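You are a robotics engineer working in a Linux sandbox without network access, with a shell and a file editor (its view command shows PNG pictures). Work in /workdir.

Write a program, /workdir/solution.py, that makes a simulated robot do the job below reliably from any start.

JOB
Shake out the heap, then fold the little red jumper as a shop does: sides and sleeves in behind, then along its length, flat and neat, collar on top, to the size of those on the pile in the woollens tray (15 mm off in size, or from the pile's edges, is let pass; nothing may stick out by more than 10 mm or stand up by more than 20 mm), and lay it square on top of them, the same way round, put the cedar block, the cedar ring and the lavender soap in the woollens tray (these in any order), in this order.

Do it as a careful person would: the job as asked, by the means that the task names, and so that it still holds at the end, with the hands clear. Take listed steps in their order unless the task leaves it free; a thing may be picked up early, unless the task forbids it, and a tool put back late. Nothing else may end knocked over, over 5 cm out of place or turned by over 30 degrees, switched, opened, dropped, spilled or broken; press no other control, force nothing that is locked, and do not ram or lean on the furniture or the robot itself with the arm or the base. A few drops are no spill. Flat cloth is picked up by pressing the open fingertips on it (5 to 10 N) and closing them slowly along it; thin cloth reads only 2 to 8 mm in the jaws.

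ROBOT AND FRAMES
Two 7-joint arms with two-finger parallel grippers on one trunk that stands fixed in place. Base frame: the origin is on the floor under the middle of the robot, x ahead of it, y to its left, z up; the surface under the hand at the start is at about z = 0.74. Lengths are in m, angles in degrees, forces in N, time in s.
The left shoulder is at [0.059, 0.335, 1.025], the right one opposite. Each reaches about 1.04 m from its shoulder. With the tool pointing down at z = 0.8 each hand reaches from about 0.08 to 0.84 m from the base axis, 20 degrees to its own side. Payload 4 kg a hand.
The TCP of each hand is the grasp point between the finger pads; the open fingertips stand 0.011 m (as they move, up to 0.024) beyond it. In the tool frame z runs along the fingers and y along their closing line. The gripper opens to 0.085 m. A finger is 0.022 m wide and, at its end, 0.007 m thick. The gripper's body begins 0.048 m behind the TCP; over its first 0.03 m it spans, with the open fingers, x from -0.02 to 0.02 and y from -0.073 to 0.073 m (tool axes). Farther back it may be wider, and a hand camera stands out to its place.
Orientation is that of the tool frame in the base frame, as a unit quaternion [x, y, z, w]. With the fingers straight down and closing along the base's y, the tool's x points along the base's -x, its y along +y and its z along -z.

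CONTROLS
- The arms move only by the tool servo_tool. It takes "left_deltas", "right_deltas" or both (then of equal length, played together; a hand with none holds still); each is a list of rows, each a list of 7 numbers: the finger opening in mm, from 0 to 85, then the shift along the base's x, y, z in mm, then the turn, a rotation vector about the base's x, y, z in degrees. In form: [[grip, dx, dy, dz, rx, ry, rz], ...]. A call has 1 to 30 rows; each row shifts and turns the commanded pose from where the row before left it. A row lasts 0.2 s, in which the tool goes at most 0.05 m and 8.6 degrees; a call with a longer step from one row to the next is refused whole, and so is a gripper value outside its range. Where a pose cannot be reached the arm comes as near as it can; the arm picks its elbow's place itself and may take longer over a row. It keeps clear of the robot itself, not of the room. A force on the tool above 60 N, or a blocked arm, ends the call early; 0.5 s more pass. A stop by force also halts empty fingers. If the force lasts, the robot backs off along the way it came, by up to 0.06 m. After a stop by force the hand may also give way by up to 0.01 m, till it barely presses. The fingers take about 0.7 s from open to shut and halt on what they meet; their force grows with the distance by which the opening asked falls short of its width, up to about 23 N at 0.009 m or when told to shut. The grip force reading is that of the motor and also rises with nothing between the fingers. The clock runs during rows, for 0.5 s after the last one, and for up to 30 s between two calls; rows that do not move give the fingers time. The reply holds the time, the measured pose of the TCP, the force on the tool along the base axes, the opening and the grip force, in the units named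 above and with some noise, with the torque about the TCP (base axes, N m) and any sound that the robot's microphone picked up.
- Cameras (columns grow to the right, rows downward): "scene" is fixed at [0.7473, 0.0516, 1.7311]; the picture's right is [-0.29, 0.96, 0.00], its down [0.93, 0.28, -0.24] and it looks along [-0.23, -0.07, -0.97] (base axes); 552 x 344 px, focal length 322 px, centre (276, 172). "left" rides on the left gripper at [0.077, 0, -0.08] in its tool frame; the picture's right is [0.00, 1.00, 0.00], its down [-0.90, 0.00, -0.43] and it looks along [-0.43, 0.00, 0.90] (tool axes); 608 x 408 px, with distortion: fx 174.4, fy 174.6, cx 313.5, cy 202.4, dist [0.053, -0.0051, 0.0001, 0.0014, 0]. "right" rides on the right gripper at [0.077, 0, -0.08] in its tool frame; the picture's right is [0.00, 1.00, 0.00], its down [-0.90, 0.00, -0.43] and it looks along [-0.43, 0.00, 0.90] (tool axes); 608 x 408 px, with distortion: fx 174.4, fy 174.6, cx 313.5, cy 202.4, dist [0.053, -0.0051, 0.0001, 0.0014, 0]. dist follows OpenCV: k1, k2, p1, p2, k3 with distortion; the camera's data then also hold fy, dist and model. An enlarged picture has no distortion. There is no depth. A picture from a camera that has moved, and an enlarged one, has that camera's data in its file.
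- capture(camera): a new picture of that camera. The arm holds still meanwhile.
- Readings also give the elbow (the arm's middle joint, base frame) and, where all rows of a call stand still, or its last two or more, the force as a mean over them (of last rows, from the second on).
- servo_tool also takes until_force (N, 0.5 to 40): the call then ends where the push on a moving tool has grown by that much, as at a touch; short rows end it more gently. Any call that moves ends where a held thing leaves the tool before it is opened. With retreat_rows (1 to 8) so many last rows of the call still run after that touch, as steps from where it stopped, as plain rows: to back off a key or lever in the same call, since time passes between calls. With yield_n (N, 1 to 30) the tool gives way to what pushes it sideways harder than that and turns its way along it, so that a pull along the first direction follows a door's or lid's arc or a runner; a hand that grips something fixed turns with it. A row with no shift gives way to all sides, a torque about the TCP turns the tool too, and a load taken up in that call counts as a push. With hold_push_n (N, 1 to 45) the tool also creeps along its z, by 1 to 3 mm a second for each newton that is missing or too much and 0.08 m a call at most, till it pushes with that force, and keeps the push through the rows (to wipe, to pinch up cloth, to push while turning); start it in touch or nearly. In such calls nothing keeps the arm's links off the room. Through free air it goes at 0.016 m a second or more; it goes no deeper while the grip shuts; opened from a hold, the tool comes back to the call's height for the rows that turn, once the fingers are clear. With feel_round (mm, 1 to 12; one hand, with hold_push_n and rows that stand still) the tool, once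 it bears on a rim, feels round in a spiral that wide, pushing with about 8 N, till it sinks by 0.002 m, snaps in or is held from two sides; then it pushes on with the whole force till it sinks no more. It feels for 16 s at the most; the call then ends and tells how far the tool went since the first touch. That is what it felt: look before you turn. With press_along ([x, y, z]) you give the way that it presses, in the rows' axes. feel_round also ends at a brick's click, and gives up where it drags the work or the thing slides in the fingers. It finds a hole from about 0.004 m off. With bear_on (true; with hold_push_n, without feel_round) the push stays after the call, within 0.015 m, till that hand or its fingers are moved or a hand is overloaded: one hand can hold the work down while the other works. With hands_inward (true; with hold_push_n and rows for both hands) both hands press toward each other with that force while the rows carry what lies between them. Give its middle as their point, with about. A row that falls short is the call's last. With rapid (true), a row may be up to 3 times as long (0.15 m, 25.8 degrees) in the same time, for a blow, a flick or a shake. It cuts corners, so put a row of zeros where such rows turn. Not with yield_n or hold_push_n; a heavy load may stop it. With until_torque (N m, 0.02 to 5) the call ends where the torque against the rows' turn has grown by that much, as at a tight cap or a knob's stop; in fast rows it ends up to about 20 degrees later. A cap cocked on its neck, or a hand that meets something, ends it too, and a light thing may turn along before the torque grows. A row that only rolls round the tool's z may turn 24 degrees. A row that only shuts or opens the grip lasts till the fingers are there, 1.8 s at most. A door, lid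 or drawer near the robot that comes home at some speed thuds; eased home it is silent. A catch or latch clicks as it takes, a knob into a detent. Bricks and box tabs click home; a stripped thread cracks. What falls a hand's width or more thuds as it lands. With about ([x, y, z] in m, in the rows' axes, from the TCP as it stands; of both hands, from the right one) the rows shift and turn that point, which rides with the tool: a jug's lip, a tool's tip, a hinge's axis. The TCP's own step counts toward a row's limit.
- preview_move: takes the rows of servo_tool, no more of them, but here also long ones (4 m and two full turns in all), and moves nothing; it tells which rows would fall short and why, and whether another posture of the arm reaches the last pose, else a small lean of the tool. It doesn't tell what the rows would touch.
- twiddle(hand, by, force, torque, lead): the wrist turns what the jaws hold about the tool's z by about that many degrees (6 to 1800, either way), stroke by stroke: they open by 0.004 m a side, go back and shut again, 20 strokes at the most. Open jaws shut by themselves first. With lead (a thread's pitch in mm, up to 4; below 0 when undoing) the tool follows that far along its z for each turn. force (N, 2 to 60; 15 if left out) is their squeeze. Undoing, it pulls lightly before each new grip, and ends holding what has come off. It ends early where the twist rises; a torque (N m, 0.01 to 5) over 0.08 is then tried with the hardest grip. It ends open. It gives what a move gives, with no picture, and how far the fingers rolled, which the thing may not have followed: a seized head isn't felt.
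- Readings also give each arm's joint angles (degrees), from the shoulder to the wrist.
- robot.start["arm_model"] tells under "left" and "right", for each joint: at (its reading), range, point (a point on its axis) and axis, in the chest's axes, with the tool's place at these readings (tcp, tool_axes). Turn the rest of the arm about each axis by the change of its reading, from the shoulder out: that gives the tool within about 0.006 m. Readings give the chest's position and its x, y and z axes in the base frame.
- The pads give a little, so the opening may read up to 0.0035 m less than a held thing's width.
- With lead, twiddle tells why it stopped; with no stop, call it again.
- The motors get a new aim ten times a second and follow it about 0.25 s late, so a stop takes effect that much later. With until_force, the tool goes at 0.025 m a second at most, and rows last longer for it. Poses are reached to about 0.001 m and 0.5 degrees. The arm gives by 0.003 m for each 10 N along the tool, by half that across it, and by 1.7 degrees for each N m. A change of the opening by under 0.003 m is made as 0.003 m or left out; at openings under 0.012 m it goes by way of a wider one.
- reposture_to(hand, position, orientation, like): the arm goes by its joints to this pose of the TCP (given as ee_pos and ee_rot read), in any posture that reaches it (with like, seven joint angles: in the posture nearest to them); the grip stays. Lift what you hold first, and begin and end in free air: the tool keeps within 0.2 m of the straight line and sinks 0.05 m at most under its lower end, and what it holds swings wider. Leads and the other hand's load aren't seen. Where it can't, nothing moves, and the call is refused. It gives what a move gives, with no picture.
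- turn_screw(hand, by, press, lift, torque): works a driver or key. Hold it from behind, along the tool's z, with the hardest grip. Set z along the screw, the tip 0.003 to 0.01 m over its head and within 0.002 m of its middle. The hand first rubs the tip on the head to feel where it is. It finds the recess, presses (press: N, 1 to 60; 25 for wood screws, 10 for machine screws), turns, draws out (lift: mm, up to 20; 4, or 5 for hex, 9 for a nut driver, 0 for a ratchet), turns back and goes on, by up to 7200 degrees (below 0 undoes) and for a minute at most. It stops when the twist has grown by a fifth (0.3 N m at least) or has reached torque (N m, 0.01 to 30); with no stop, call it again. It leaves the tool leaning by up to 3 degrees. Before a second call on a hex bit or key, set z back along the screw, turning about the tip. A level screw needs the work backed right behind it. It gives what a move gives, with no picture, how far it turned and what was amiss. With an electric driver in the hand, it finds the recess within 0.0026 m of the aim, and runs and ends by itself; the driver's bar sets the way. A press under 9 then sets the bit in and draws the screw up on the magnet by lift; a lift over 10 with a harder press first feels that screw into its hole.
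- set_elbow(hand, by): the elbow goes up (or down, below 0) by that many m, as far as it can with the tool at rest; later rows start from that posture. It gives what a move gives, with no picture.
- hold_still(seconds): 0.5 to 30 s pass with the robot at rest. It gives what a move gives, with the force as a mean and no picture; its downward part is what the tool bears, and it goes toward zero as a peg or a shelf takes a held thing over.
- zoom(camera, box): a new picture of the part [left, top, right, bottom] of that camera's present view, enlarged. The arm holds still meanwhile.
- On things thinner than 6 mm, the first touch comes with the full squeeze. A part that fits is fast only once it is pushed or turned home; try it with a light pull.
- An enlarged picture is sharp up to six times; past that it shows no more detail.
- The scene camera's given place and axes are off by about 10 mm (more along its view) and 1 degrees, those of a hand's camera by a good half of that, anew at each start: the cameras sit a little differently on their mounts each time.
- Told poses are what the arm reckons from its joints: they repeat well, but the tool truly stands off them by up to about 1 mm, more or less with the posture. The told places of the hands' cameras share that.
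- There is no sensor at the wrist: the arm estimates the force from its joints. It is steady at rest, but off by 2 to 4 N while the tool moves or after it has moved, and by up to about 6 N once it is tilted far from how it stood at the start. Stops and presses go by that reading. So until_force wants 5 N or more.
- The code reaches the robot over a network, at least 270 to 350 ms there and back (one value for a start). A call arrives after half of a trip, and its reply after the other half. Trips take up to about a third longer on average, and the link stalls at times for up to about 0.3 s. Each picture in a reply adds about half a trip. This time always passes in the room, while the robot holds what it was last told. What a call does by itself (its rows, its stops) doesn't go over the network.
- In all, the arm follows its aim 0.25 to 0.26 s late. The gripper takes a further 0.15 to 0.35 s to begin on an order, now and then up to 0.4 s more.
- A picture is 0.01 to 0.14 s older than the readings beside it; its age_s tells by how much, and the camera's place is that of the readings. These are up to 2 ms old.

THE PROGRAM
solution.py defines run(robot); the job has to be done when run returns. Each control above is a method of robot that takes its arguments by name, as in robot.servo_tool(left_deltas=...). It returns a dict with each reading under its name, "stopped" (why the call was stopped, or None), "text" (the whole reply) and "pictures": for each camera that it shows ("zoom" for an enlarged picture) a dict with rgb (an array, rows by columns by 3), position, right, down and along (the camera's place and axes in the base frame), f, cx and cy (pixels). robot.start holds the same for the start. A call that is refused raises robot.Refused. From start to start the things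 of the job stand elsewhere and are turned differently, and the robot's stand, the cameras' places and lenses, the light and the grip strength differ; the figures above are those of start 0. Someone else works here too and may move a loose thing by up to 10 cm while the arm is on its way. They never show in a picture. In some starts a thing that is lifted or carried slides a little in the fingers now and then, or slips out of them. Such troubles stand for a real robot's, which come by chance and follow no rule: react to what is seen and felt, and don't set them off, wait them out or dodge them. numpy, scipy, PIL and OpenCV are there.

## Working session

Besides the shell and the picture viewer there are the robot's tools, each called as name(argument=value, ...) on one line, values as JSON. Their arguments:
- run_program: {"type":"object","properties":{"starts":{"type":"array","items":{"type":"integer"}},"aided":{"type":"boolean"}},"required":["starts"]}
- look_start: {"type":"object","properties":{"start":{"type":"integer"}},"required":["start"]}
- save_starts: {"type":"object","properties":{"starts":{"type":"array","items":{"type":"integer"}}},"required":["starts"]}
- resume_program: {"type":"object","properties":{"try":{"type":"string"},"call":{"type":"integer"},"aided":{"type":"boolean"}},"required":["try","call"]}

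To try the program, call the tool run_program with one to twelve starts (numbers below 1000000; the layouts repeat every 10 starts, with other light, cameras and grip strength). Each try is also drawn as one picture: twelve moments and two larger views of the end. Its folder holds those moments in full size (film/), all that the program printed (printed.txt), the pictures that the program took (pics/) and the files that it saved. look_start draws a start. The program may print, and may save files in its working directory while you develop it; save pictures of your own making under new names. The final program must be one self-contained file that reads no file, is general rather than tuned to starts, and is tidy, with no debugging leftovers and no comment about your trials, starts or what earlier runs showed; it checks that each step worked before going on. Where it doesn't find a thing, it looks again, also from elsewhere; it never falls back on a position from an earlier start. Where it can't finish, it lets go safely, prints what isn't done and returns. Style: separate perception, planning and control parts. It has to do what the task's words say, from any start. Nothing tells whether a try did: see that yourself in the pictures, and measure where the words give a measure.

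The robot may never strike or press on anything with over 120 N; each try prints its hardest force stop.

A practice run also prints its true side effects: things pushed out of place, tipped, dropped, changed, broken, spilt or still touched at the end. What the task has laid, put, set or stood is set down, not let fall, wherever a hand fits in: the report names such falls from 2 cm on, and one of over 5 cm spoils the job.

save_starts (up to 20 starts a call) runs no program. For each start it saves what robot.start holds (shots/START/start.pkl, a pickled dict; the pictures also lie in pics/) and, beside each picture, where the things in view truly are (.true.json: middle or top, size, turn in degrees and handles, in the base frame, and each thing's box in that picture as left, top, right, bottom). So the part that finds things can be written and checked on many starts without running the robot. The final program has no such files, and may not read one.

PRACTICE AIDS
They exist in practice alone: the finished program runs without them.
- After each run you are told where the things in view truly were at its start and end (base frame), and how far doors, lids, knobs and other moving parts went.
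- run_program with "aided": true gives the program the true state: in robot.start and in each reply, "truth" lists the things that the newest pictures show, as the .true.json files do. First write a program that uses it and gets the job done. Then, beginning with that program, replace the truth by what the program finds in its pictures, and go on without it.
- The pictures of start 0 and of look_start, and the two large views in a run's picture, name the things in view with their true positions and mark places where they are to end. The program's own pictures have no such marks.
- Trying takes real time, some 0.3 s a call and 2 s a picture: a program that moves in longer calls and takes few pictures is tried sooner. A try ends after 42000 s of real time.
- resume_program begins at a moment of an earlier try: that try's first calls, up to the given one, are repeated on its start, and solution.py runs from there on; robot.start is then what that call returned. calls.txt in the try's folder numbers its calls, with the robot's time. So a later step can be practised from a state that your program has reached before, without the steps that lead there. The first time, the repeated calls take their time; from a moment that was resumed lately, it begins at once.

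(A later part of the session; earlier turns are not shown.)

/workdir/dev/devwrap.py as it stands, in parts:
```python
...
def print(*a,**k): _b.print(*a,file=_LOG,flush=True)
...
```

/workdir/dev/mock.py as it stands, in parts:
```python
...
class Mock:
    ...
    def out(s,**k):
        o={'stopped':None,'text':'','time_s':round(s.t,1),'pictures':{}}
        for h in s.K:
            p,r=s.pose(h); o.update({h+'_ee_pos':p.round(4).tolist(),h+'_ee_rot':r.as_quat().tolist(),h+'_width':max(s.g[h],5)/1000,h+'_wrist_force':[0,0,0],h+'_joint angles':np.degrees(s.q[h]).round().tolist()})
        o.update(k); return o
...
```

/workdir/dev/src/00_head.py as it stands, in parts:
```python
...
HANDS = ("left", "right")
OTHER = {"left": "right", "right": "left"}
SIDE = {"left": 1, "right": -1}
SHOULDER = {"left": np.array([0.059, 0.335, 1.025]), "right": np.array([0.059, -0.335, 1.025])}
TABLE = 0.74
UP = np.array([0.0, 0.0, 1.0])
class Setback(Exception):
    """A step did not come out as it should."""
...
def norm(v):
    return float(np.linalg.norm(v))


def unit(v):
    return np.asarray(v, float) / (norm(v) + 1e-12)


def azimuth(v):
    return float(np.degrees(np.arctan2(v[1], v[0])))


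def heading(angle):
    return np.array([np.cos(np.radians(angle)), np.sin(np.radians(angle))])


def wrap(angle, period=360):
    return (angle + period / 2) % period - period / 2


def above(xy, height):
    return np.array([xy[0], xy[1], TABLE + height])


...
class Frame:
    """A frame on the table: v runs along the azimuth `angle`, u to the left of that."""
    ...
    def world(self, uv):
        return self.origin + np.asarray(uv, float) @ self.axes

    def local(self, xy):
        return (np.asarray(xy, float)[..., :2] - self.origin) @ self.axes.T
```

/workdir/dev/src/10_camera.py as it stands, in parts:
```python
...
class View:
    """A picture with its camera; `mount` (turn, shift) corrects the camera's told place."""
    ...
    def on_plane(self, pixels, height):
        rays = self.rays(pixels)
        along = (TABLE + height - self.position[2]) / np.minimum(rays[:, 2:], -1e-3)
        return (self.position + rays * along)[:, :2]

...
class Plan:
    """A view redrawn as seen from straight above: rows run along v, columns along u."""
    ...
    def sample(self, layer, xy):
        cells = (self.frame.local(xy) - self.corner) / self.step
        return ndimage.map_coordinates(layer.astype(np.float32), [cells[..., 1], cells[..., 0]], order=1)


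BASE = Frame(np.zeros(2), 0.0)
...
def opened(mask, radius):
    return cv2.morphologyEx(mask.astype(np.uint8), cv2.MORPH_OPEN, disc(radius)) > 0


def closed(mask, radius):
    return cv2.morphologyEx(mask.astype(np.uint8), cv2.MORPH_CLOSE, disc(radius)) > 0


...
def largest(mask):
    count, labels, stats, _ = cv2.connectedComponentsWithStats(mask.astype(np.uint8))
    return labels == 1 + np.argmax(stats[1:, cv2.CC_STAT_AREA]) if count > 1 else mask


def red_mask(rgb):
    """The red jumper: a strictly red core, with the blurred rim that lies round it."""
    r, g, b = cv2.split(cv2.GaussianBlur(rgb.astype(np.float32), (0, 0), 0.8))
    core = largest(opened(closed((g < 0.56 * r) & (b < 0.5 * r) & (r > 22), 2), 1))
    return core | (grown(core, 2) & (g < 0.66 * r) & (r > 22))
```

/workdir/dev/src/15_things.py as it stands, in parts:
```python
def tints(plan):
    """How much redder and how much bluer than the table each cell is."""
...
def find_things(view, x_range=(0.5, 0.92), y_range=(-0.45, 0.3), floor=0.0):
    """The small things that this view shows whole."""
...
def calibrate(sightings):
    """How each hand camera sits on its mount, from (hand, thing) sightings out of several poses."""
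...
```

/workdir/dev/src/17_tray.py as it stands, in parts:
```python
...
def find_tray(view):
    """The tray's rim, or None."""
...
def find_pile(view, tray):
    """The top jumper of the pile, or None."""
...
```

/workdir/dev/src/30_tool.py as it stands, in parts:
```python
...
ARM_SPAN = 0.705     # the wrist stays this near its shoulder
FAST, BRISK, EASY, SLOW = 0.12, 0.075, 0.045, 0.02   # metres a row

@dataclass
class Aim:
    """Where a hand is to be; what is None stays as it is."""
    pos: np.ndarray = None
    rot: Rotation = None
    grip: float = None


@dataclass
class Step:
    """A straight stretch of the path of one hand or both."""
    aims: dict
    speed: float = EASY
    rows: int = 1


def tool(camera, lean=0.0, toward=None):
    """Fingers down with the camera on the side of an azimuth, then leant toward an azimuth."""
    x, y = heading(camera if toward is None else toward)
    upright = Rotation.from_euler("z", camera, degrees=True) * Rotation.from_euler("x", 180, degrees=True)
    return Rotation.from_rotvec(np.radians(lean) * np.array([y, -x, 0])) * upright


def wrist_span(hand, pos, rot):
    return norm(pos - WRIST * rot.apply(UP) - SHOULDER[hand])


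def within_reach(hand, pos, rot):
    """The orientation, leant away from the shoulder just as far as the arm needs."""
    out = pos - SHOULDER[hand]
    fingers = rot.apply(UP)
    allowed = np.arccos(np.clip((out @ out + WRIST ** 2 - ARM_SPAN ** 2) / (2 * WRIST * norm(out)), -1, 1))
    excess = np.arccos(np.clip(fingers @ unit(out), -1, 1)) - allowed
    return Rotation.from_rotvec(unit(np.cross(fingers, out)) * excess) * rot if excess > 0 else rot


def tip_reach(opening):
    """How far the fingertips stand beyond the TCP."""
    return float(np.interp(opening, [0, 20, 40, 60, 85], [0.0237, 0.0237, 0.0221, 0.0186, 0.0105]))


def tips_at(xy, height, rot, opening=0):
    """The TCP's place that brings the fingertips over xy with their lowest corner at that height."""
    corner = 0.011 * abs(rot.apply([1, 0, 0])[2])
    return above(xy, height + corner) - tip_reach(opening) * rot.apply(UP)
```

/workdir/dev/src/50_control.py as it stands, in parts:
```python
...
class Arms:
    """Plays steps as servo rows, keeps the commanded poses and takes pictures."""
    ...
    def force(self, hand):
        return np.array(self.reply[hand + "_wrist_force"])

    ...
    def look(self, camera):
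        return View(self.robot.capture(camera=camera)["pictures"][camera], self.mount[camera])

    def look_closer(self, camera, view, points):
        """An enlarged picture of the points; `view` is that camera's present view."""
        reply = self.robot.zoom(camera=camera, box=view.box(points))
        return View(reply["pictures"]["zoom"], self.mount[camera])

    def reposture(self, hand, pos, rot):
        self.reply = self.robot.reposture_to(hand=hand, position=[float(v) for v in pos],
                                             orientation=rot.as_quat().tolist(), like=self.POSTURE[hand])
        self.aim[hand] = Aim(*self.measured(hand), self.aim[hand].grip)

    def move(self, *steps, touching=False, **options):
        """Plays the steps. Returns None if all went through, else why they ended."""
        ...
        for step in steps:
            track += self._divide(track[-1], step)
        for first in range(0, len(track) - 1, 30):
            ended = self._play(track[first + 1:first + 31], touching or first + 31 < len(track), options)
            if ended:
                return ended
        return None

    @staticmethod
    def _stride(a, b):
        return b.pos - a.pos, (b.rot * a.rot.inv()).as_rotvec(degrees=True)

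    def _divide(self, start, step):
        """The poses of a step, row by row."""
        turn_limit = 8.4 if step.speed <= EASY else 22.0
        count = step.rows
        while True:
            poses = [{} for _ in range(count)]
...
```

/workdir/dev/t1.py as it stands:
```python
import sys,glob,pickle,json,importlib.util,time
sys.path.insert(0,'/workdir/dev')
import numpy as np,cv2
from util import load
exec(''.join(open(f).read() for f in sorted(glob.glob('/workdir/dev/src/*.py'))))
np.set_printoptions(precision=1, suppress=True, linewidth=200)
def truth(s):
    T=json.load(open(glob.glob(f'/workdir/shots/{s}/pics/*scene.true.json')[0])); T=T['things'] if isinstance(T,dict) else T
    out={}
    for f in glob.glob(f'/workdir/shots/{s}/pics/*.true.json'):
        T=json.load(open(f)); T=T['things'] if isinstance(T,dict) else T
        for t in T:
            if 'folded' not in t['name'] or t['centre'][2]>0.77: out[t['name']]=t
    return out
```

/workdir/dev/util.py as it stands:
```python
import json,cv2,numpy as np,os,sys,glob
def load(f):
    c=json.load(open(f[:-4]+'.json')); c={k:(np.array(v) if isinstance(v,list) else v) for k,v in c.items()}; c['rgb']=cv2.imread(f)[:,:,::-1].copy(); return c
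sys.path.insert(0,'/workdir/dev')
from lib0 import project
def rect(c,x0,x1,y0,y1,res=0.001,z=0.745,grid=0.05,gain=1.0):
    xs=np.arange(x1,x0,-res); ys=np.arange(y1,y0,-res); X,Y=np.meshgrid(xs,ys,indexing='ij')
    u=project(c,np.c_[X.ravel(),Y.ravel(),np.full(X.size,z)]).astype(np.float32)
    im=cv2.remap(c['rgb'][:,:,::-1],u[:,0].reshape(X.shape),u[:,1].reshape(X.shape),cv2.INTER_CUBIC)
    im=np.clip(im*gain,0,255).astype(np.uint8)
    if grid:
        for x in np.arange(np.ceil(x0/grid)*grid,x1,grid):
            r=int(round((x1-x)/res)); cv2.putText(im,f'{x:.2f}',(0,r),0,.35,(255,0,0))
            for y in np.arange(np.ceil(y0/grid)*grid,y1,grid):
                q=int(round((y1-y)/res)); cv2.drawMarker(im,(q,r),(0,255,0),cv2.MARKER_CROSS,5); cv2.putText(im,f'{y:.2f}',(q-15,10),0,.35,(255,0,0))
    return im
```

```bash
cd /workdir/dev; cat > src/20_cloth.py <<'EOF'


# The jumper lying flat, in a frame at the middle of its hem with v toward the collar.
HEM_WIDTH, CHEST_WIDTH = 0.257, 0.304
ARMPIT, NECK_BASE, COLLAR_TIP = 0.206, 0.352, 0.369
SHOULDER_SLOPE = 28.0


def shoulder_line(u):
    return NECK_BASE - (np.abs(u) - 0.061) * np.tan(np.radians(SHOULDER_SLOPE))


def red_pixels(view):
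    return np.argwhere(red_mask(view.rgb))[:, ::-1].astype(float)


def lowest_height(view, under):
    """Height over the table of the lowest cloth that hangs under a point, or None if none shows."""
    rays = view.rays(red_pixels(view)) if red_mask(view.rgb).any() else np.zeros((0, 3))
    along = rays[:, :2] @ (under[:2] - view.position[:2]) / np.sum(rays[:, :2] ** 2, axis=1)
    points = view.position + rays * along[:, None]
    heights = points[(along > 0) & (np.linalg.norm(points[:, :2] - under[:2], axis=1) < 0.2), 2]
    return float(np.sort(heights)[:10].mean() - TABLE) if len(heights) > 30 else None


def trailing_end(view, direction):
    """The end of a dragged-out strand that lies farthest in a direction: its middle and its azimuth."""
    points = view.on_plane(red_pixels(view), 0.006)
    along = points @ direction
    behind = along.max() - along
    near = np.linalg.norm(points - points[np.argmax(along)], axis=1)
    end = points[(behind < 0.04) & (near < 0.07)].mean(0)
    stem = points[(behind > 0.05) & (behind < 0.09) & (near < 0.12)]
    return end, azimuth(end - stem.mean(0) if len(stem) else direction)


class Cloth:
    """The jumper's outline as seen from above."""

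    def __init__(self, view, frame=BASE, u_range=(-1.1, 0.0), v_range=(0.18, 0.95), height=0.004, step=0.0015):
        self.view = view
        self.plan = Plan(view, frame, u_range, v_range, height, step)
        red, _ = tints(self.plan)
        self.mask = largest(opened(closed(self.plan.seen & (red > 0.42) & (self.plan.rgb[..., 0] > 16), 2), 1))
        self.points = self.plan.points(self.mask)
        self.area = len(self.points) * step ** 2

    def covers(self, xy):
        return self.plan.sample(self.mask, xy) > 0.5

    def outline(self):
        lines = cv2.findContours(self.mask.astype(np.uint8), cv2.RETR_EXTERNAL, cv2.CHAIN_APPROX_NONE)[0]
        return self.plan.world(max(lines, key=len)[:, 0])

    def edge(self, start, direction, reach):
        """How far from `start` the cloth ends in a direction (`reach` if it doesn't)."""
        steps = np.arange(0, reach, 0.001)
        bare = ~self.covers(start + steps[:, None] * direction)
        return steps[np.argmax(bare)] if bare.any() else reach

    def corners(self, leg=0.022):
        """The outline's outward corners, each with the direction in which it points."""
        line = self.outline()
        count = int(leg / self.plan.step)
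        a, b = np.roll(line, count, 0) - line, np.roll(line, -count, 0) - line
        a, b = (side / (np.linalg.norm(side, axis=1, keepdims=True) + 1e-9) for side in (a, b))
        sharpness = np.sum(a * b, axis=1)
        peaks = (sharpness > -0.62) & (sharpness == ndimage.maximum_filter1d(sharpness, count, mode="wrap"))
        found = [(line[i], -unit(a[i] + b[i])) for i in np.flatnonzero(peaks)]
        return [(xy, out) for xy, out in found if not self.covers((xy + 0.008 * out)[None])[0]]


def find_hem(cloth, collarward):
    """The frame of the jumper by its hem, and the hem's width; None if no hem shows."""
    best, corners = None, cloth.corners()
    for a, a_out in corners:
        for b, b_out in corners:
            width, frame = norm(a - b), Frame((a + b) / 2, azimuth(a - b) - 90)
            if not 0.2 < width < 0.285 or abs(wrap(frame.angle - collarward)) > 45:
                continue
            across = np.linspace(-0.42, 0.42, 25) * width
            inside = np.mean([cloth.covers(frame.world(np.c_[across, 0 * across + v])) for v in (0.02, 0.04, 0.08)])
            outside = np.mean(cloth.covers(frame.world(np.c_[across, 0 * across - 0.015])))
            square = (a_out @ heading(frame.angle + 135) + b_out @ heading(frame.angle - 135)) / 2
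            score = inside - outside + square - 8 * abs(width - HEM_WIDTH)
            if score > (best[0] if best else 1.25):
                best = score, frame, width
    return best and best[1:]
EOF
python3 - <<'EOF'
s=open('src/30_tool.py').read()
s+='''

@dataclass
class Pinch:
    """A pinch of cloth: its middle on the table, the tool's orientation and the opening it starts from."""
    xy: np.ndarray
    rot: Rotation
    opening: float = 40
    floor: float = -0.003     # the height that the fingertips are sent to


def pinch_tool(hand, xy, camera, least=0.0):
    """Jaws level and the camera toward an azimuth, leant that way as far as the reach needs."""
    out = azimuth(xy - SHOULDER[hand][:2])
    for swing in (0, 10, 20, 30, 45, 60):
        toward = camera + np.clip(wrap(out - camera), -swing, swing)
        for lean in np.arange(least, 33 + swing / 4, 2):
            rot = tool(toward, lean)
            if wrist_span(hand, tips_at(xy, 0.03, rot), rot) < ARM_SPAN:
                return rot
    raise Setback(f"the {hand} hand can't reach the cloth")


def pinch_steps(pinches):
    """Down onto the cloth with open fingers, then slowly shut, the fingertips keeping their height."""
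    def stage(part, lift=0.0, lagging=0.0):
        return {hand: Aim(tips_at(p.xy, p.floor + lift, p.rot, min(part + lagging, 1) * p.opening), p.rot,
                          part * p.opening) for hand, p in pinches.items()}

    count = 4 if max(p.opening for p in pinches.values()) > 50 else 3
    closing = [Step(stage(1 - row / count, lagging=1 / count)) for row in range(1, count + 1)]
    return [Step(stage(1, 0.035), EASY), Step(stage(1), SLOW), Step(stage(1)), *closing, Step(stage(0), rows=2)]


def pair(middle, height, span, line=90.0, lean=25.0, pitch=0.0, twist=0.0, grip=None):
    """Both hands with their fingertips `span` apart, the left one toward the azimuth `line`.

    The fingers lean toward each other by `lean` and, by `pitch`, toward the line's right.
    """
    aims = {}
    for hand in HANDS:
        inward = line + 90 + 90 * SIDE[hand]
        xy = np.asarray(middle) - span / 2 * heading(inward)
        rot = Rotation.from_rotvec(-np.radians(pitch) * np.r_[heading(line), 0]) \\
            * tool(inward + SIDE[hand] * twist, lean, inward)
        for _ in range(4):
            rot = within_reach(hand, tips_at(xy, height, rot), rot)
        aims[hand] = Aim(tips_at(xy, height, rot), rot, grip)
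    return aims


def single(hand, xy, height, rot, grip=None):
    """One hand with its fingertips at a place."""
    for _ in range(4):
        rot = within_reach(hand, tips_at(xy, height, rot), rot)
    return {hand: Aim(tips_at(xy, height, rot), rot, grip)}


def pause(hands, rows, grip=None):
    return Step({hand: Aim(grip=grip) for hand in hands}, rows=rows)


def raised(aims, by):
    return {hand: Aim(aim.pos + by * UP, aim.rot) for hand, aim in aims.items()}


def let_go(aims, opening=30, lift=0.05):
    """Opens the hands where they stand and lifts them off."""
    return [pause(aims, 1, opening), pause(aims, 3), Step(raised(aims, lift), 0.025)]


SIDE_WATCH = {"left": Aim(np.array([0.42, 0.08, 1.0]), tool(-90, 70), 85),
              "right": Aim(np.array([0.36, -0.72, 1.1]), tool(0, 20, 90), 85)}


def over(xy):
    """The right hand's pose for a picture of the table round a point."""
    return {"right": Aim(np.array([xy[0] - 0.07, xy[1], 1.15]), tool(0, 20), 85)}
'''
open('src/30_tool.py','w').write(s)
s=open('src/50_control.py').read()
s=s.replace('''    @staticmethod
    def _stride''','''    def go(self, *steps, **options):
        """Plays steps that have to go through."""
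        ended = self.move(*steps, **options)
        if ended:
            raise Setback(f"a move ended early: {ended}")

    def holds(self, hand):
        return self.aim[hand].grip == 0 and self.width(hand) > 1.0

    def tips(self, hand):
        aim = self.aim[hand]
        return aim.pos + tip_reach(aim.grip) * aim.rot.apply(UP)

    def pinch(self, pinches, *before):
        """Pinches cloth with one hand or both; returns the hands that came up empty."""
        steps = pinch_steps(pinches)
        self.go(*before, Step(raised(steps[0].aims, 0.02), BRISK), Step(steps[0].aims, EASY))
        if self.move(*steps[1:], touching=True):
            self.move(Step(steps[-1].aims, rows=3), touching=True)
        return [hand for hand in pinches if not self.holds(hand)]

    @staticmethod
    def _stride''')
open('src/50_control.py','w').write(s)
EOF
cat > t5.py <<'EOF'
exec(open('/workdir/dev/t1.py').read())
v=View(load('/workdir/runs/004_start0/pics/031_zoom.png')); t=time.time(); c=Cloth(v); print(c.area,[np.round(1000*x) for x,_ in c.corners()],find_hem(c,180),time.time()-t)
EOF
python3 t5.py
```

```text
0.0873495 [array([ 344., -961.]), array([ 376., -955.]), array([ 381., -916.]), array([ 567., -707.]), array([ 531., -455.]), array([ 351., -218.]), array([ 326., -247.])] (Frame(origin=array([ 0.5, -0.6]), angle=-171.86989764584405), 0.2545584412271571) 0.1600189208984375
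```

```bash
cd /workdir/dev; cat > src/60_job.py <<'EOF'


# --------------------------------------------------------------------- job

class Job:
    """The steps of the job, each checked by a look or by the fingers."""

    HANG_AT = {"left": np.array([0.42, -0.41]), "right": np.array([0.42, -0.28])}
    CUFF_HANG = 0.66     # only from a cuff does the jumper hang this long

    def __init__(self, robot):
        self.arms = Arms(robot)
        self.tray = self.pile = None

    # --- getting ready

    def get_ready(self):
        """Brings the arms into their working posture and finds how their cameras sit."""
        arms = self.arms
        views = [(hand, View(arms.reply["pictures"][hand])) for hand in HANDS]
        for hand in ("right", "left"):
            arms.reposture(hand, [0.44, 0.33 * SIDE[hand], 1.08], tool(0))
        for hand in HANDS:
            side = SIDE[hand]
            for pos, rot in (([0.58, 0.08 * side, 1.12], tool(0, 10)), ([0.62, 0.10 * side, 1.0], tool(-90 * side, 15)),
                             ([0.62, 0.05 * side, 0.93], tool(0, 15)), ([0.60, 0.0, 0.98], tool(90 * side, 15, 0))):
                arms.go(Step({hand: Aim(np.array(pos), rot)}, BRISK))
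                views.append((hand, arms.look(hand)))
            arms.go(Step({hand: Aim(np.array([0.40, 0.38 * side, 1.1]), tool(0))}, BRISK))
        arms.mount.update(calibrate([(hand, thing) for hand, view in views for thing in find_things(view)]))

    def measure_pile(self):
        arms = self.arms
        for x, y in ((0.37, 0.02), (0.37, -0.03), (0.40, 0.07), (0.33, 0.0)):
            arms.go(Step({"left": Aim(np.array([x, y, 1.12]), tool(0), 85)}, BRISK))
            view = arms.look("left")
            self.tray = find_tray(view)
            self.pile = self.tray and find_pile(view, self.tray)
            if self.pile:
                return
        raise Setback("the pile in the tray wasn't found")

    def see_cloth(self, around, closer=True):
        """The jumper from above, with the left hand out of the way."""
        arms = self.arms
        arms.go(Step({"left": SIDE_WATCH["left"], **over(around)}, FAST))
        cloth = Cloth(arms.look("right"))
        if cloth.area < 0.008:
            raise Setback("the jumper isn't in view")
        if not closer:
            return cloth
        margin = [above(xy + shift, 0) for xy in cloth.outline()[::5] for shift in (-0.025, 0.025)]
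        return Cloth(arms.look_closer("right", cloth.view, margin))

    def take(self, pinches, *before, inward=None):
        """Pinches till every hand holds cloth, each time wider, deeper and farther in."""
        for _ in range(3):
            empty = self.arms.pinch(pinches, *before)
            print('pinch', {h: (p.opening, round(self.arms.width(h), 1), self.arms.force(h)[2]) for h, p in pinches.items()})
            if not empty:
                return
            before = let_go({hand: self.arms.aim[hand] for hand in empty}, 40)
            pinches = {hand: replace(p, xy=p.xy + (0.007 * inward[hand] if inward else 0), floor=p.floor - 0.001,
                                     opening=min(80, p.opening + 14)) for hand, p in pinches.items() if hand in empty}
        raise Setback("the fingers don't get hold of the cloth")

    def carry(self, hands, *steps):
        """A move with cloth in these hands."""
        self.arms.go(*steps)
        if not all(self.arms.holds(hand) for hand in hands):
            raise Setback("the cloth slipped out of the fingers")

    # --- shaking out

    def grab_heap(self):
        arms = self.arms
        for height in (0.022, 0.008, -0.002):
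            cloth = self.see_cloth([0.47, -0.36], closer=False)
            depth = cv2.distanceTransform(cloth.mask.astype(np.uint8), cv2.DIST_L2, 3)
            xy = cloth.plan.points(depth > 0.8 * depth.max()).mean(0) + getattr(self, 'jitter', 0)
            rot = pinch_tool("left", xy, -65, 15)
            arms.go(Step({"right": SIDE_WATCH["right"]}, FAST), Step(single("left", xy, 0.16, rot, 85), FAST),
                    Step(single("left", xy, 0.08, rot), EASY))
            arms.move(Step(single("left", xy, height, rot), 0.03))
            arms.move(pause(["left"], 1, 0))
            if arms.holds("left"):
                return "left"
            arms.go(*let_go({"left": arms.aim["left"]}, 85, 0.12))
        raise Setback("the fingers don't get hold of the heap")

    def hang(self, hand, height, shakes, *first):
        """Lifts the jumper by one hand and shakes it; returns how long it hangs."""
        arms, other, xy = self.arms, OTHER[hand], self.HANG_AT[hand]
        rot = tool(-65, 75) if hand == "left" else tool(45, 70)

        def at(h, speed=FAST):
            return Step(single(hand, xy, h, rot), speed)

        shake = [pause([hand], 1), at(height - 0.11), pause([hand], 1), at(height)] * shakes
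        self.carry([hand], *first, Step({**at(height).aims, other: SIDE_WATCH[other]}, 0.1), *shake, pause([hand], 2))
        for _ in range(3):
            lowest = lowest_height(arms.look(other), xy)
            print('lowest', lowest, 'L', lowest and height - lowest)
            if lowest is not None and (lowest > 0.02 or height > 0.77):
                return height - lowest
            height = height - 0.2 if lowest is None else 0.79
            self.carry([hand], at(height), pause([hand], 2))
        raise Setback("the hanging jumper isn't in view")

    def pinch_lowest(self, hand, length):
        """Drags the hanging jumper's lowest end out on the table; the other hand pinches it there."""
        arms, other, xy = self.arms, OTHER[hand], self.HANG_AT[hand]
        way, rot = np.array([0.0, SIDE[hand]]), arms.aim[hand].rot
        low = tool(-65, 50) if hand == "left" else tool(45, 20)
        self.carry([hand], Step(single(hand, xy, length, rot), BRISK),
                   Step(single(hand, xy + 0.18 * way, max(length - 0.18, 0.1), low if length < 0.55 else rot), 0.06))
        end, pointing = trailing_end(arms.look(other), -way)
        print('end', end, pointing)
        camera = 90 * SIDE[hand] + np.clip(wrap(pointing + 90 * SIDE[hand]), -35, 35)
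        self.take({other: Pinch(end, pinch_tool(other, end, camera, 18), 70)},
                  inward={other: heading(pointing + 180)})

    def find_cuffs(self):
        """Hands the jumper to and fro by its lowest point, till each hand holds a cuff."""
        arms = self.arms
        hand = self.grab_heap()
        length = self.hang(hand, 0.56, 2, Step(raised({hand: arms.aim[hand]}, 0.1), 0.06))
        for _ in range(4):
            self.pinch_lowest(hand, length)
            if length > self.CUFF_HANG:
                return length
            old, hand = hand, OTHER[hand]
            lifted = raised({hand: arms.aim[hand]}, 0.06)
            length = self.hang(hand, 0.79, 0, Step({old: Aim(grip=85)}), Step(lifted, rows=2),
                               Step({old: Aim(arms.pos(old) + [0, 0.06 * SIDE[old], 0.08]), **raised(lifted, 0.06)}, BRISK))
        raise Setback("the cuffs weren't found")

    def lay_by_cuffs(self, span):
        """Stretches the sleeves, shakes the body down and lays it out with the hem toward the robot."""
        arms = self.arms

        def spread(x, height, span):
            return pair([x, -0.15 - span / 2], height, span, lean=15)

        low = min(HANDS, key=lambda hand: arms.pos(hand)[2])
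        self.carry(HANDS, Step(raised({low: arms.aim[low]}, 0.1), BRISK), Step(spread(0.40, 0.40, span - 0.05), 0.09))
        arms.move(Step(spread(0.40, 0.40, span + 0.07), 0.005), until_force=5)
        span = arms.tips("left")[1] - arms.tips("right")[1] - 0.008
        print('span', span)
        if not all(arms.holds(hand) for hand in HANDS):
            raise Setback("a cuff slipped out of the fingers")
        laid = spread(0.55, 0.03, span)
        self.carry(HANDS, Step(spread(0.40, 0.40, span)), Step(spread(0.38, 0.31, span), FAST), pause(HANDS, 1),
                   Step(spread(0.36, 0.40, span), FAST), pause(HANDS, 1),
                   Step(spread(0.27, 0.28, span), 0.06), Step(laid, 0.05))
        arms.go(*let_go(laid, 50, 0.075))
        return np.array([0.45, -0.15 - span / 2])

    def lay_by_hem(self, around):
        """Lifts the jumper by the corners of its hem and draws it out flat, the hem toward the robot."""
        hem = find_hem(self.see_cloth(around), 0)
        print('hem', hem)
        if not hem:
            raise Setback("the hem doesn't show")
        frame, width = hem
        span, opening = width - 0.034, getattr(self, 'opening', 44)
        places = {hand: frame.world([SIDE[hand] * span / 2, opening / 2000 - 0.008]) for hand in HANDS}
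        self.take({hand: Pinch(xy, pinch_tool(hand, xy, frame.angle - 90 * SIDE[hand], 10), opening)
                   for hand, xy in places.items()}, inward={hand: heading(frame.angle) for hand in HANDS})
        span = min(span, HEM_WIDTH - 0.034) + 0.002
        laid = pair([0.275, -0.39], 0.012, span, lean=12, pitch=25)
        self.carry(HANDS, Step(pair(frame.world([0, 0.05]), 0.1, span, frame.angle + 90, 20), 0.06),
                   Step(pair([0.52, -0.41], 0.54, span, lean=35, pitch=20), 0.09), pause(HANDS, 1),
                   Step(pair([0.53, -0.41], 0.46, span, lean=35, pitch=20), FAST), pause(HANDS, 1),
                   Step(pair([0.68, -0.39], 0.52, span, lean=40, pitch=35), BRISK), pause(HANDS, 1),
                   Step(pair([0.66, -0.39], 0.38, span, lean=35, pitch=30), 0.06), Step(laid, 0.055))
        self.arms.go(*let_go(laid))
        return np.array([0.48, -0.39])

    def take_shoulders(self, cloth, frame):
        opening, pinches, inward = getattr(self, 'opening', 44), {}, {}
        for hand in HANDS:
            u = 0.092 * SIDE[hand]
            out = frame.angle + SHOULDER_SLOPE * SIDE[hand]
            start = frame.world([u, shoulder_line(u)]) - 0.04 * heading(out)
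            found = cloth.edge(start, heading(out), 0.07)
            print('shoulder edge', hand, found - 0.04)
            xy = start + ((found if found < 0.07 else 0.04) + 0.007 - opening / 2000) * heading(out)
            pinches[hand] = Pinch(xy, pinch_tool(hand, xy, out - 90 * SIDE[hand], 10), opening)
            inward[hand] = -heading(out)
        self.take(pinches, inward=inward)
        left, right = (self.arms.tips(hand)[:2] for hand in HANDS)
        return (left + right) / 2, norm(left - right)

    def lay_by_shoulders(self, middle, span):
        """Lifts the jumper by its shoulders and draws it out flat, the collar toward the robot."""
        twist, span = getattr(self, 'twist', 0), span + 0.004
        laid = pair([0.30, -0.39], 0.012, span, lean=15, pitch=25, twist=twist - 15)
        self.carry(HANDS, Step(pair(middle - [0.02, 0], 0.1, span, lean=28), 0.06),
                   Step(pair([0.5, -0.39], 0.47, span, lean=35, pitch=10), 0.08), pause(HANDS, 1),
                   Step(pair([0.51, -0.39], 0.39, span, lean=35, pitch=10), FAST), pause(HANDS, 1),
                   Step(pair([0.53, -0.39], 0.47, span, lean=35, pitch=10), FAST), pause(HANDS, 1),
                   Step(pair([0.67, -0.39], 0.38, span, lean=35, pitch=28, twist=twist), 0.06), pause(HANDS, 1),
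                   Step(laid, 0.05))
        self.arms.go(*let_go(laid))
        return np.array([0.46, -0.39])
EOF
cat > e5.py <<'EOF'

def variant(robot, n):
    T=robot.truth; return VAR.get(round(robot.start['pictures']['scene']['f'],1),0)%n
def flip(job,P,out,Q,opening=30,arc=0.04,mode='u',tilt=0,drop=0.010,bite=0.007):
    """right hand: pinch at edge point P (outward azimuth out), carry it to Q."""
    a=job.arms; n=heading(out)
    if mode=='u':
        xy=P+(bite-opening/2000)*n; cam=out+90
        cam=cam if abs(wrap(cam))<=100 else cam+180
        rot=pinch_tool('right',xy,wrap(cam)); end=Rotation.from_rotvec(np.radians(tilt)*np.r_[n[1],-n[0],0])*rot
    elif mode=='v':
        xy=P-0.008*n; cam=wrap(out+180); cam=cam if abs(cam)<=125 else wrap(out)
        rot=tool(cam,min(tilt,22),out+180); end=tool(cam,min(tilt,22),out)
    else:
        xy=P; cam=wrap(out,180); rot=end=pinch_tool('right',xy,cam)
    job.take({'right':Pinch(xy,rot,opening)},inward={'right':-n})
    steps=[]
    for k in (1,2,3,4):
        t=k/4; c=(1-np.cos(np.pi*t))/2
        r=Rotation.from_rotvec((end*rot.inv()).as_rotvec()*t)*rot
        steps.append(Step(single('right',xy+(Q-xy)*c,drop*t+arc*np.sin(np.pi*t),r),0.04))
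    a.go(*steps); print('   carried w',a.width('right'))
    a.go(*let_go(steps[-1].aims,24))
def run(robot):
    job=Job(robot); a=job.arms; k=variant(robot,12); print('variant',k)
    job.opening=(44,32,54)[k%3]; job.twist=0 if k<10 else (45 if k==10 else -40)
    job.jitter=np.random.default_rng(k).uniform(-.02,.02,2)
    job.get_ready(); job.measure_pile(); print(job.pile,job.tray,a.mount)
    L=job.find_cuffs()
    c=job.lay_by_cuffs(L); c=job.lay_by_hem(c)
    cloth=job.see_cloth(c); hem=find_hem(cloth,0); print('hem',hem)
    frame=hem[0] if hem else Frame(np.array([0.265,-0.39]),0)
    c=job.lay_by_shoulders(*job.take_shoulders(cloth,frame))
    cloth=job.see_cloth(c); hem=find_hem(cloth,180); print('hem',hem)
    J=lambda:robot.truth['little red jumper']
    def truth_frame():
        o=np.array(J()['own_corners'])[:,:2]; neck=np.array(J()['neck'])[:2]
        return Frame(neck-0.356*heading(180),180)
    F=hem[0] if hem else truth_frame(); W=0.086
    def ends(s):
        o=F.local(np.array(J()['own_corners'])); i=0 if (o[3,0]>o[2,0])==(s>0) else 1
        return o[i],o[3-i]
    def hem_op(s,m):
        v=0.06 if m==3 else 0.014 if m!=2 else 0.008
        e=cloth.edge(F.world([0,v]),heading(F.angle+90*s),0.145); e=e if e<0.145 else 0.13
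        print('hem op',s,m,e)
        flip(job,F.world([s*e,v]),F.angle+90*s,F.world([s*(0.16-e+0.014),v]),(30,30,30,30,44,22)[m],0.035,'v' if m==2 else 'u',(0,28,22,0,15,15)[m])
    def sleeve_op(s,m):
        if m==0:
            u,v=ends(s)[1]; out=F.angle+s*55; P=F.world([u,v])
        elif m in(1,2):
            v=(0.24,0.17)[m-1]; uv=F.local(cloth.points); u=s*(s*uv[np.abs(uv[:,1]-v)<0.004,0]).max(); out=F.angle+90*s; P=F.world([u,v])
        else: return
        print('sleeve op',s,m,u,v)
        flip(job,P,out,F.world([s*(2*W+0.014)-u,v]),36,0.8*(abs(u)-W),'u',20,0.014)
    def cuff_op(s):
        cuff,head=ends(s); d=F.world(cuff)-F.world(head); print('cuff op',s,cuff,head)
        flip(job,F.world(cuff)-0.012*unit(d),azimuth(d),F.world([-s*0.02,0.05]),66,0.12,'c',0,0.02)
    for s in (1,-1):
        m=(k+(s<0)*2)%4
        if m<3: sleeve_op(s,m); cloth=job.see_cloth(c)
        cuff_op(s); cloth=job.see_cloth(c)
        if m==3: sleeve_op(s,1); cloth=job.see_cloth(c)
        hem_op(s,(k//2+(s<0)*3)%6); cloth=job.see_cloth(c)
    # length fold
    P={}
    for h in HANDS:
        u=-SIDE[h]*0.068; e=cloth.edge(F.world([u,0.27]),heading(F.angle),0.1); xy=F.world([u,0.27+e+0.007-0.02])
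        P[h]=Pinch(xy,pinch_tool(h,xy,F.angle+90*SIDE[h],22),40)
    job.take(P,inward={h:-heading(F.angle) for h in HANDS})
    v0=F.local((P['left'].xy+P['right'].xy)/2)[1]; v1=COLLAR_TIP-v0+0.012; steps=[]
    for t in np.linspace(0,1,7)[1:]:
        steps.append(Step(pair(F.world([0,v0+(v1-v0)*(1-np.cos(np.pi*t))/2]),0.018*t+0.12*np.sin(np.pi*t),0.138,F.angle-90,26,pitch=25-25*t),0.04))
    job.carry(HANDS,*steps); a.go(*let_go(steps[-1].aims,26))
    cloth=job.see_cloth([0.5,-0.39])
    # transfer
    P={}; m=k%3
    for h in HANDS:
        s=-SIDE[h]
        if m==0:
            xy=F.world([s*0.066,0.028]); P[h]=Pinch(xy,pinch_tool(h,xy,F.angle+90*SIDE[h],24),72,-0.001)
        elif m==1:
            e=cloth.edge(F.world([0,0.045]),heading(F.angle+90*s),0.11); xy=F.world([s*(e-0.014),0.045]); P[h]=Pinch(xy,pinch_tool(h,xy,F.angle+180),44,-0.001)
        else:
            xy=F.world([s*0.062,0.032]); P[h]=Pinch(xy,pinch_tool(h,xy,F.angle+180-45*SIDE[h],20),84,-0.001)
    job.take(P)
    span=norm(a.tips('left')-a.tips('right')); G=job.pile.frame; tw=(0,80,45)[m]; ln=(26,12,22)[m]; vg=0.088-(0.028,0.045,0.032)[m]
    print('span',span)
    job.carry(HANDS,Step(pair(F.world([0,0.08]),0.12,span,F.angle-90,ln,twist=tw),0.04),Step(pair(F.world([0,0.15]),0.25,span,F.angle-90,ln,twist=tw),0.04),
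        Step(pair(G.world([0,-0.095]),0.25,span,G.angle+90,ln,twist=tw),0.045),pause(HANDS,2))
    a.look_closer('scene',View(robot.start['pictures']['scene']),[above(G.world(p),z) for p in((.15,.15),(-.15,-.2),(.15,-.2),(-.15,.15)) for z in (0,.25)])
    laid=pair(G.world([0,vg]),PILE_TOP+0.012,span,G.angle+90,ln,twist=tw)
    job.carry(HANDS,Step(pair(G.world([0,-0.092]),PILE_TOP+0.088+vg,span,G.angle+90,ln,twist=tw),0.03),Step(pair(G.world([0,0.0]),PILE_TOP+0.085,span,G.angle+90,ln,twist=tw),0.03),Step(laid,0.025))
    a.go(*let_go(laid,50,0.08),Step({'right':Aim(np.array([0.42,-0.3,1.05]),tool(0)),'left':Aim(np.r_[G.world([0.05,-0.07]),1.05],tool(0),85)},BRISK))
    v=a.look('left'); a.look_closer('left',v,[above(p,0.04) for p in job.tray.corners()])
    a.go(Step({'left':Aim(np.r_[G.world([0.1,0.0]),0.93],tool(-90,45),85)},BRISK)); a.look('left')
EOF
python3 - <<'EOF'
import pickle
V={round(pickle.load(open(f'/workdir/shots/{s}/start.pkl','rb'))['pictures']['scene']['f'],1):s for s in range(20)}
print(V,len(V))
open('/workdir/dev/var.py','w').write('\nVAR='+repr({float(k):v for k,v in V.items()})+'\n')
EOF
```

```text
{322.0: 0, 391.9: 1, 301.6: 2, 297.3: 3, 387.3: 4, 308.5: 5, 295.2: 6, 401.3: 7, 342.0: 8, 303.6: 9, 415.2: 10, 457.0: 11, 384.5: 12, 288.3: 13, 472.6: 18, 327.2: 15, 398.6: 16, 269.2: 17, 441.4: 19} 19
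```

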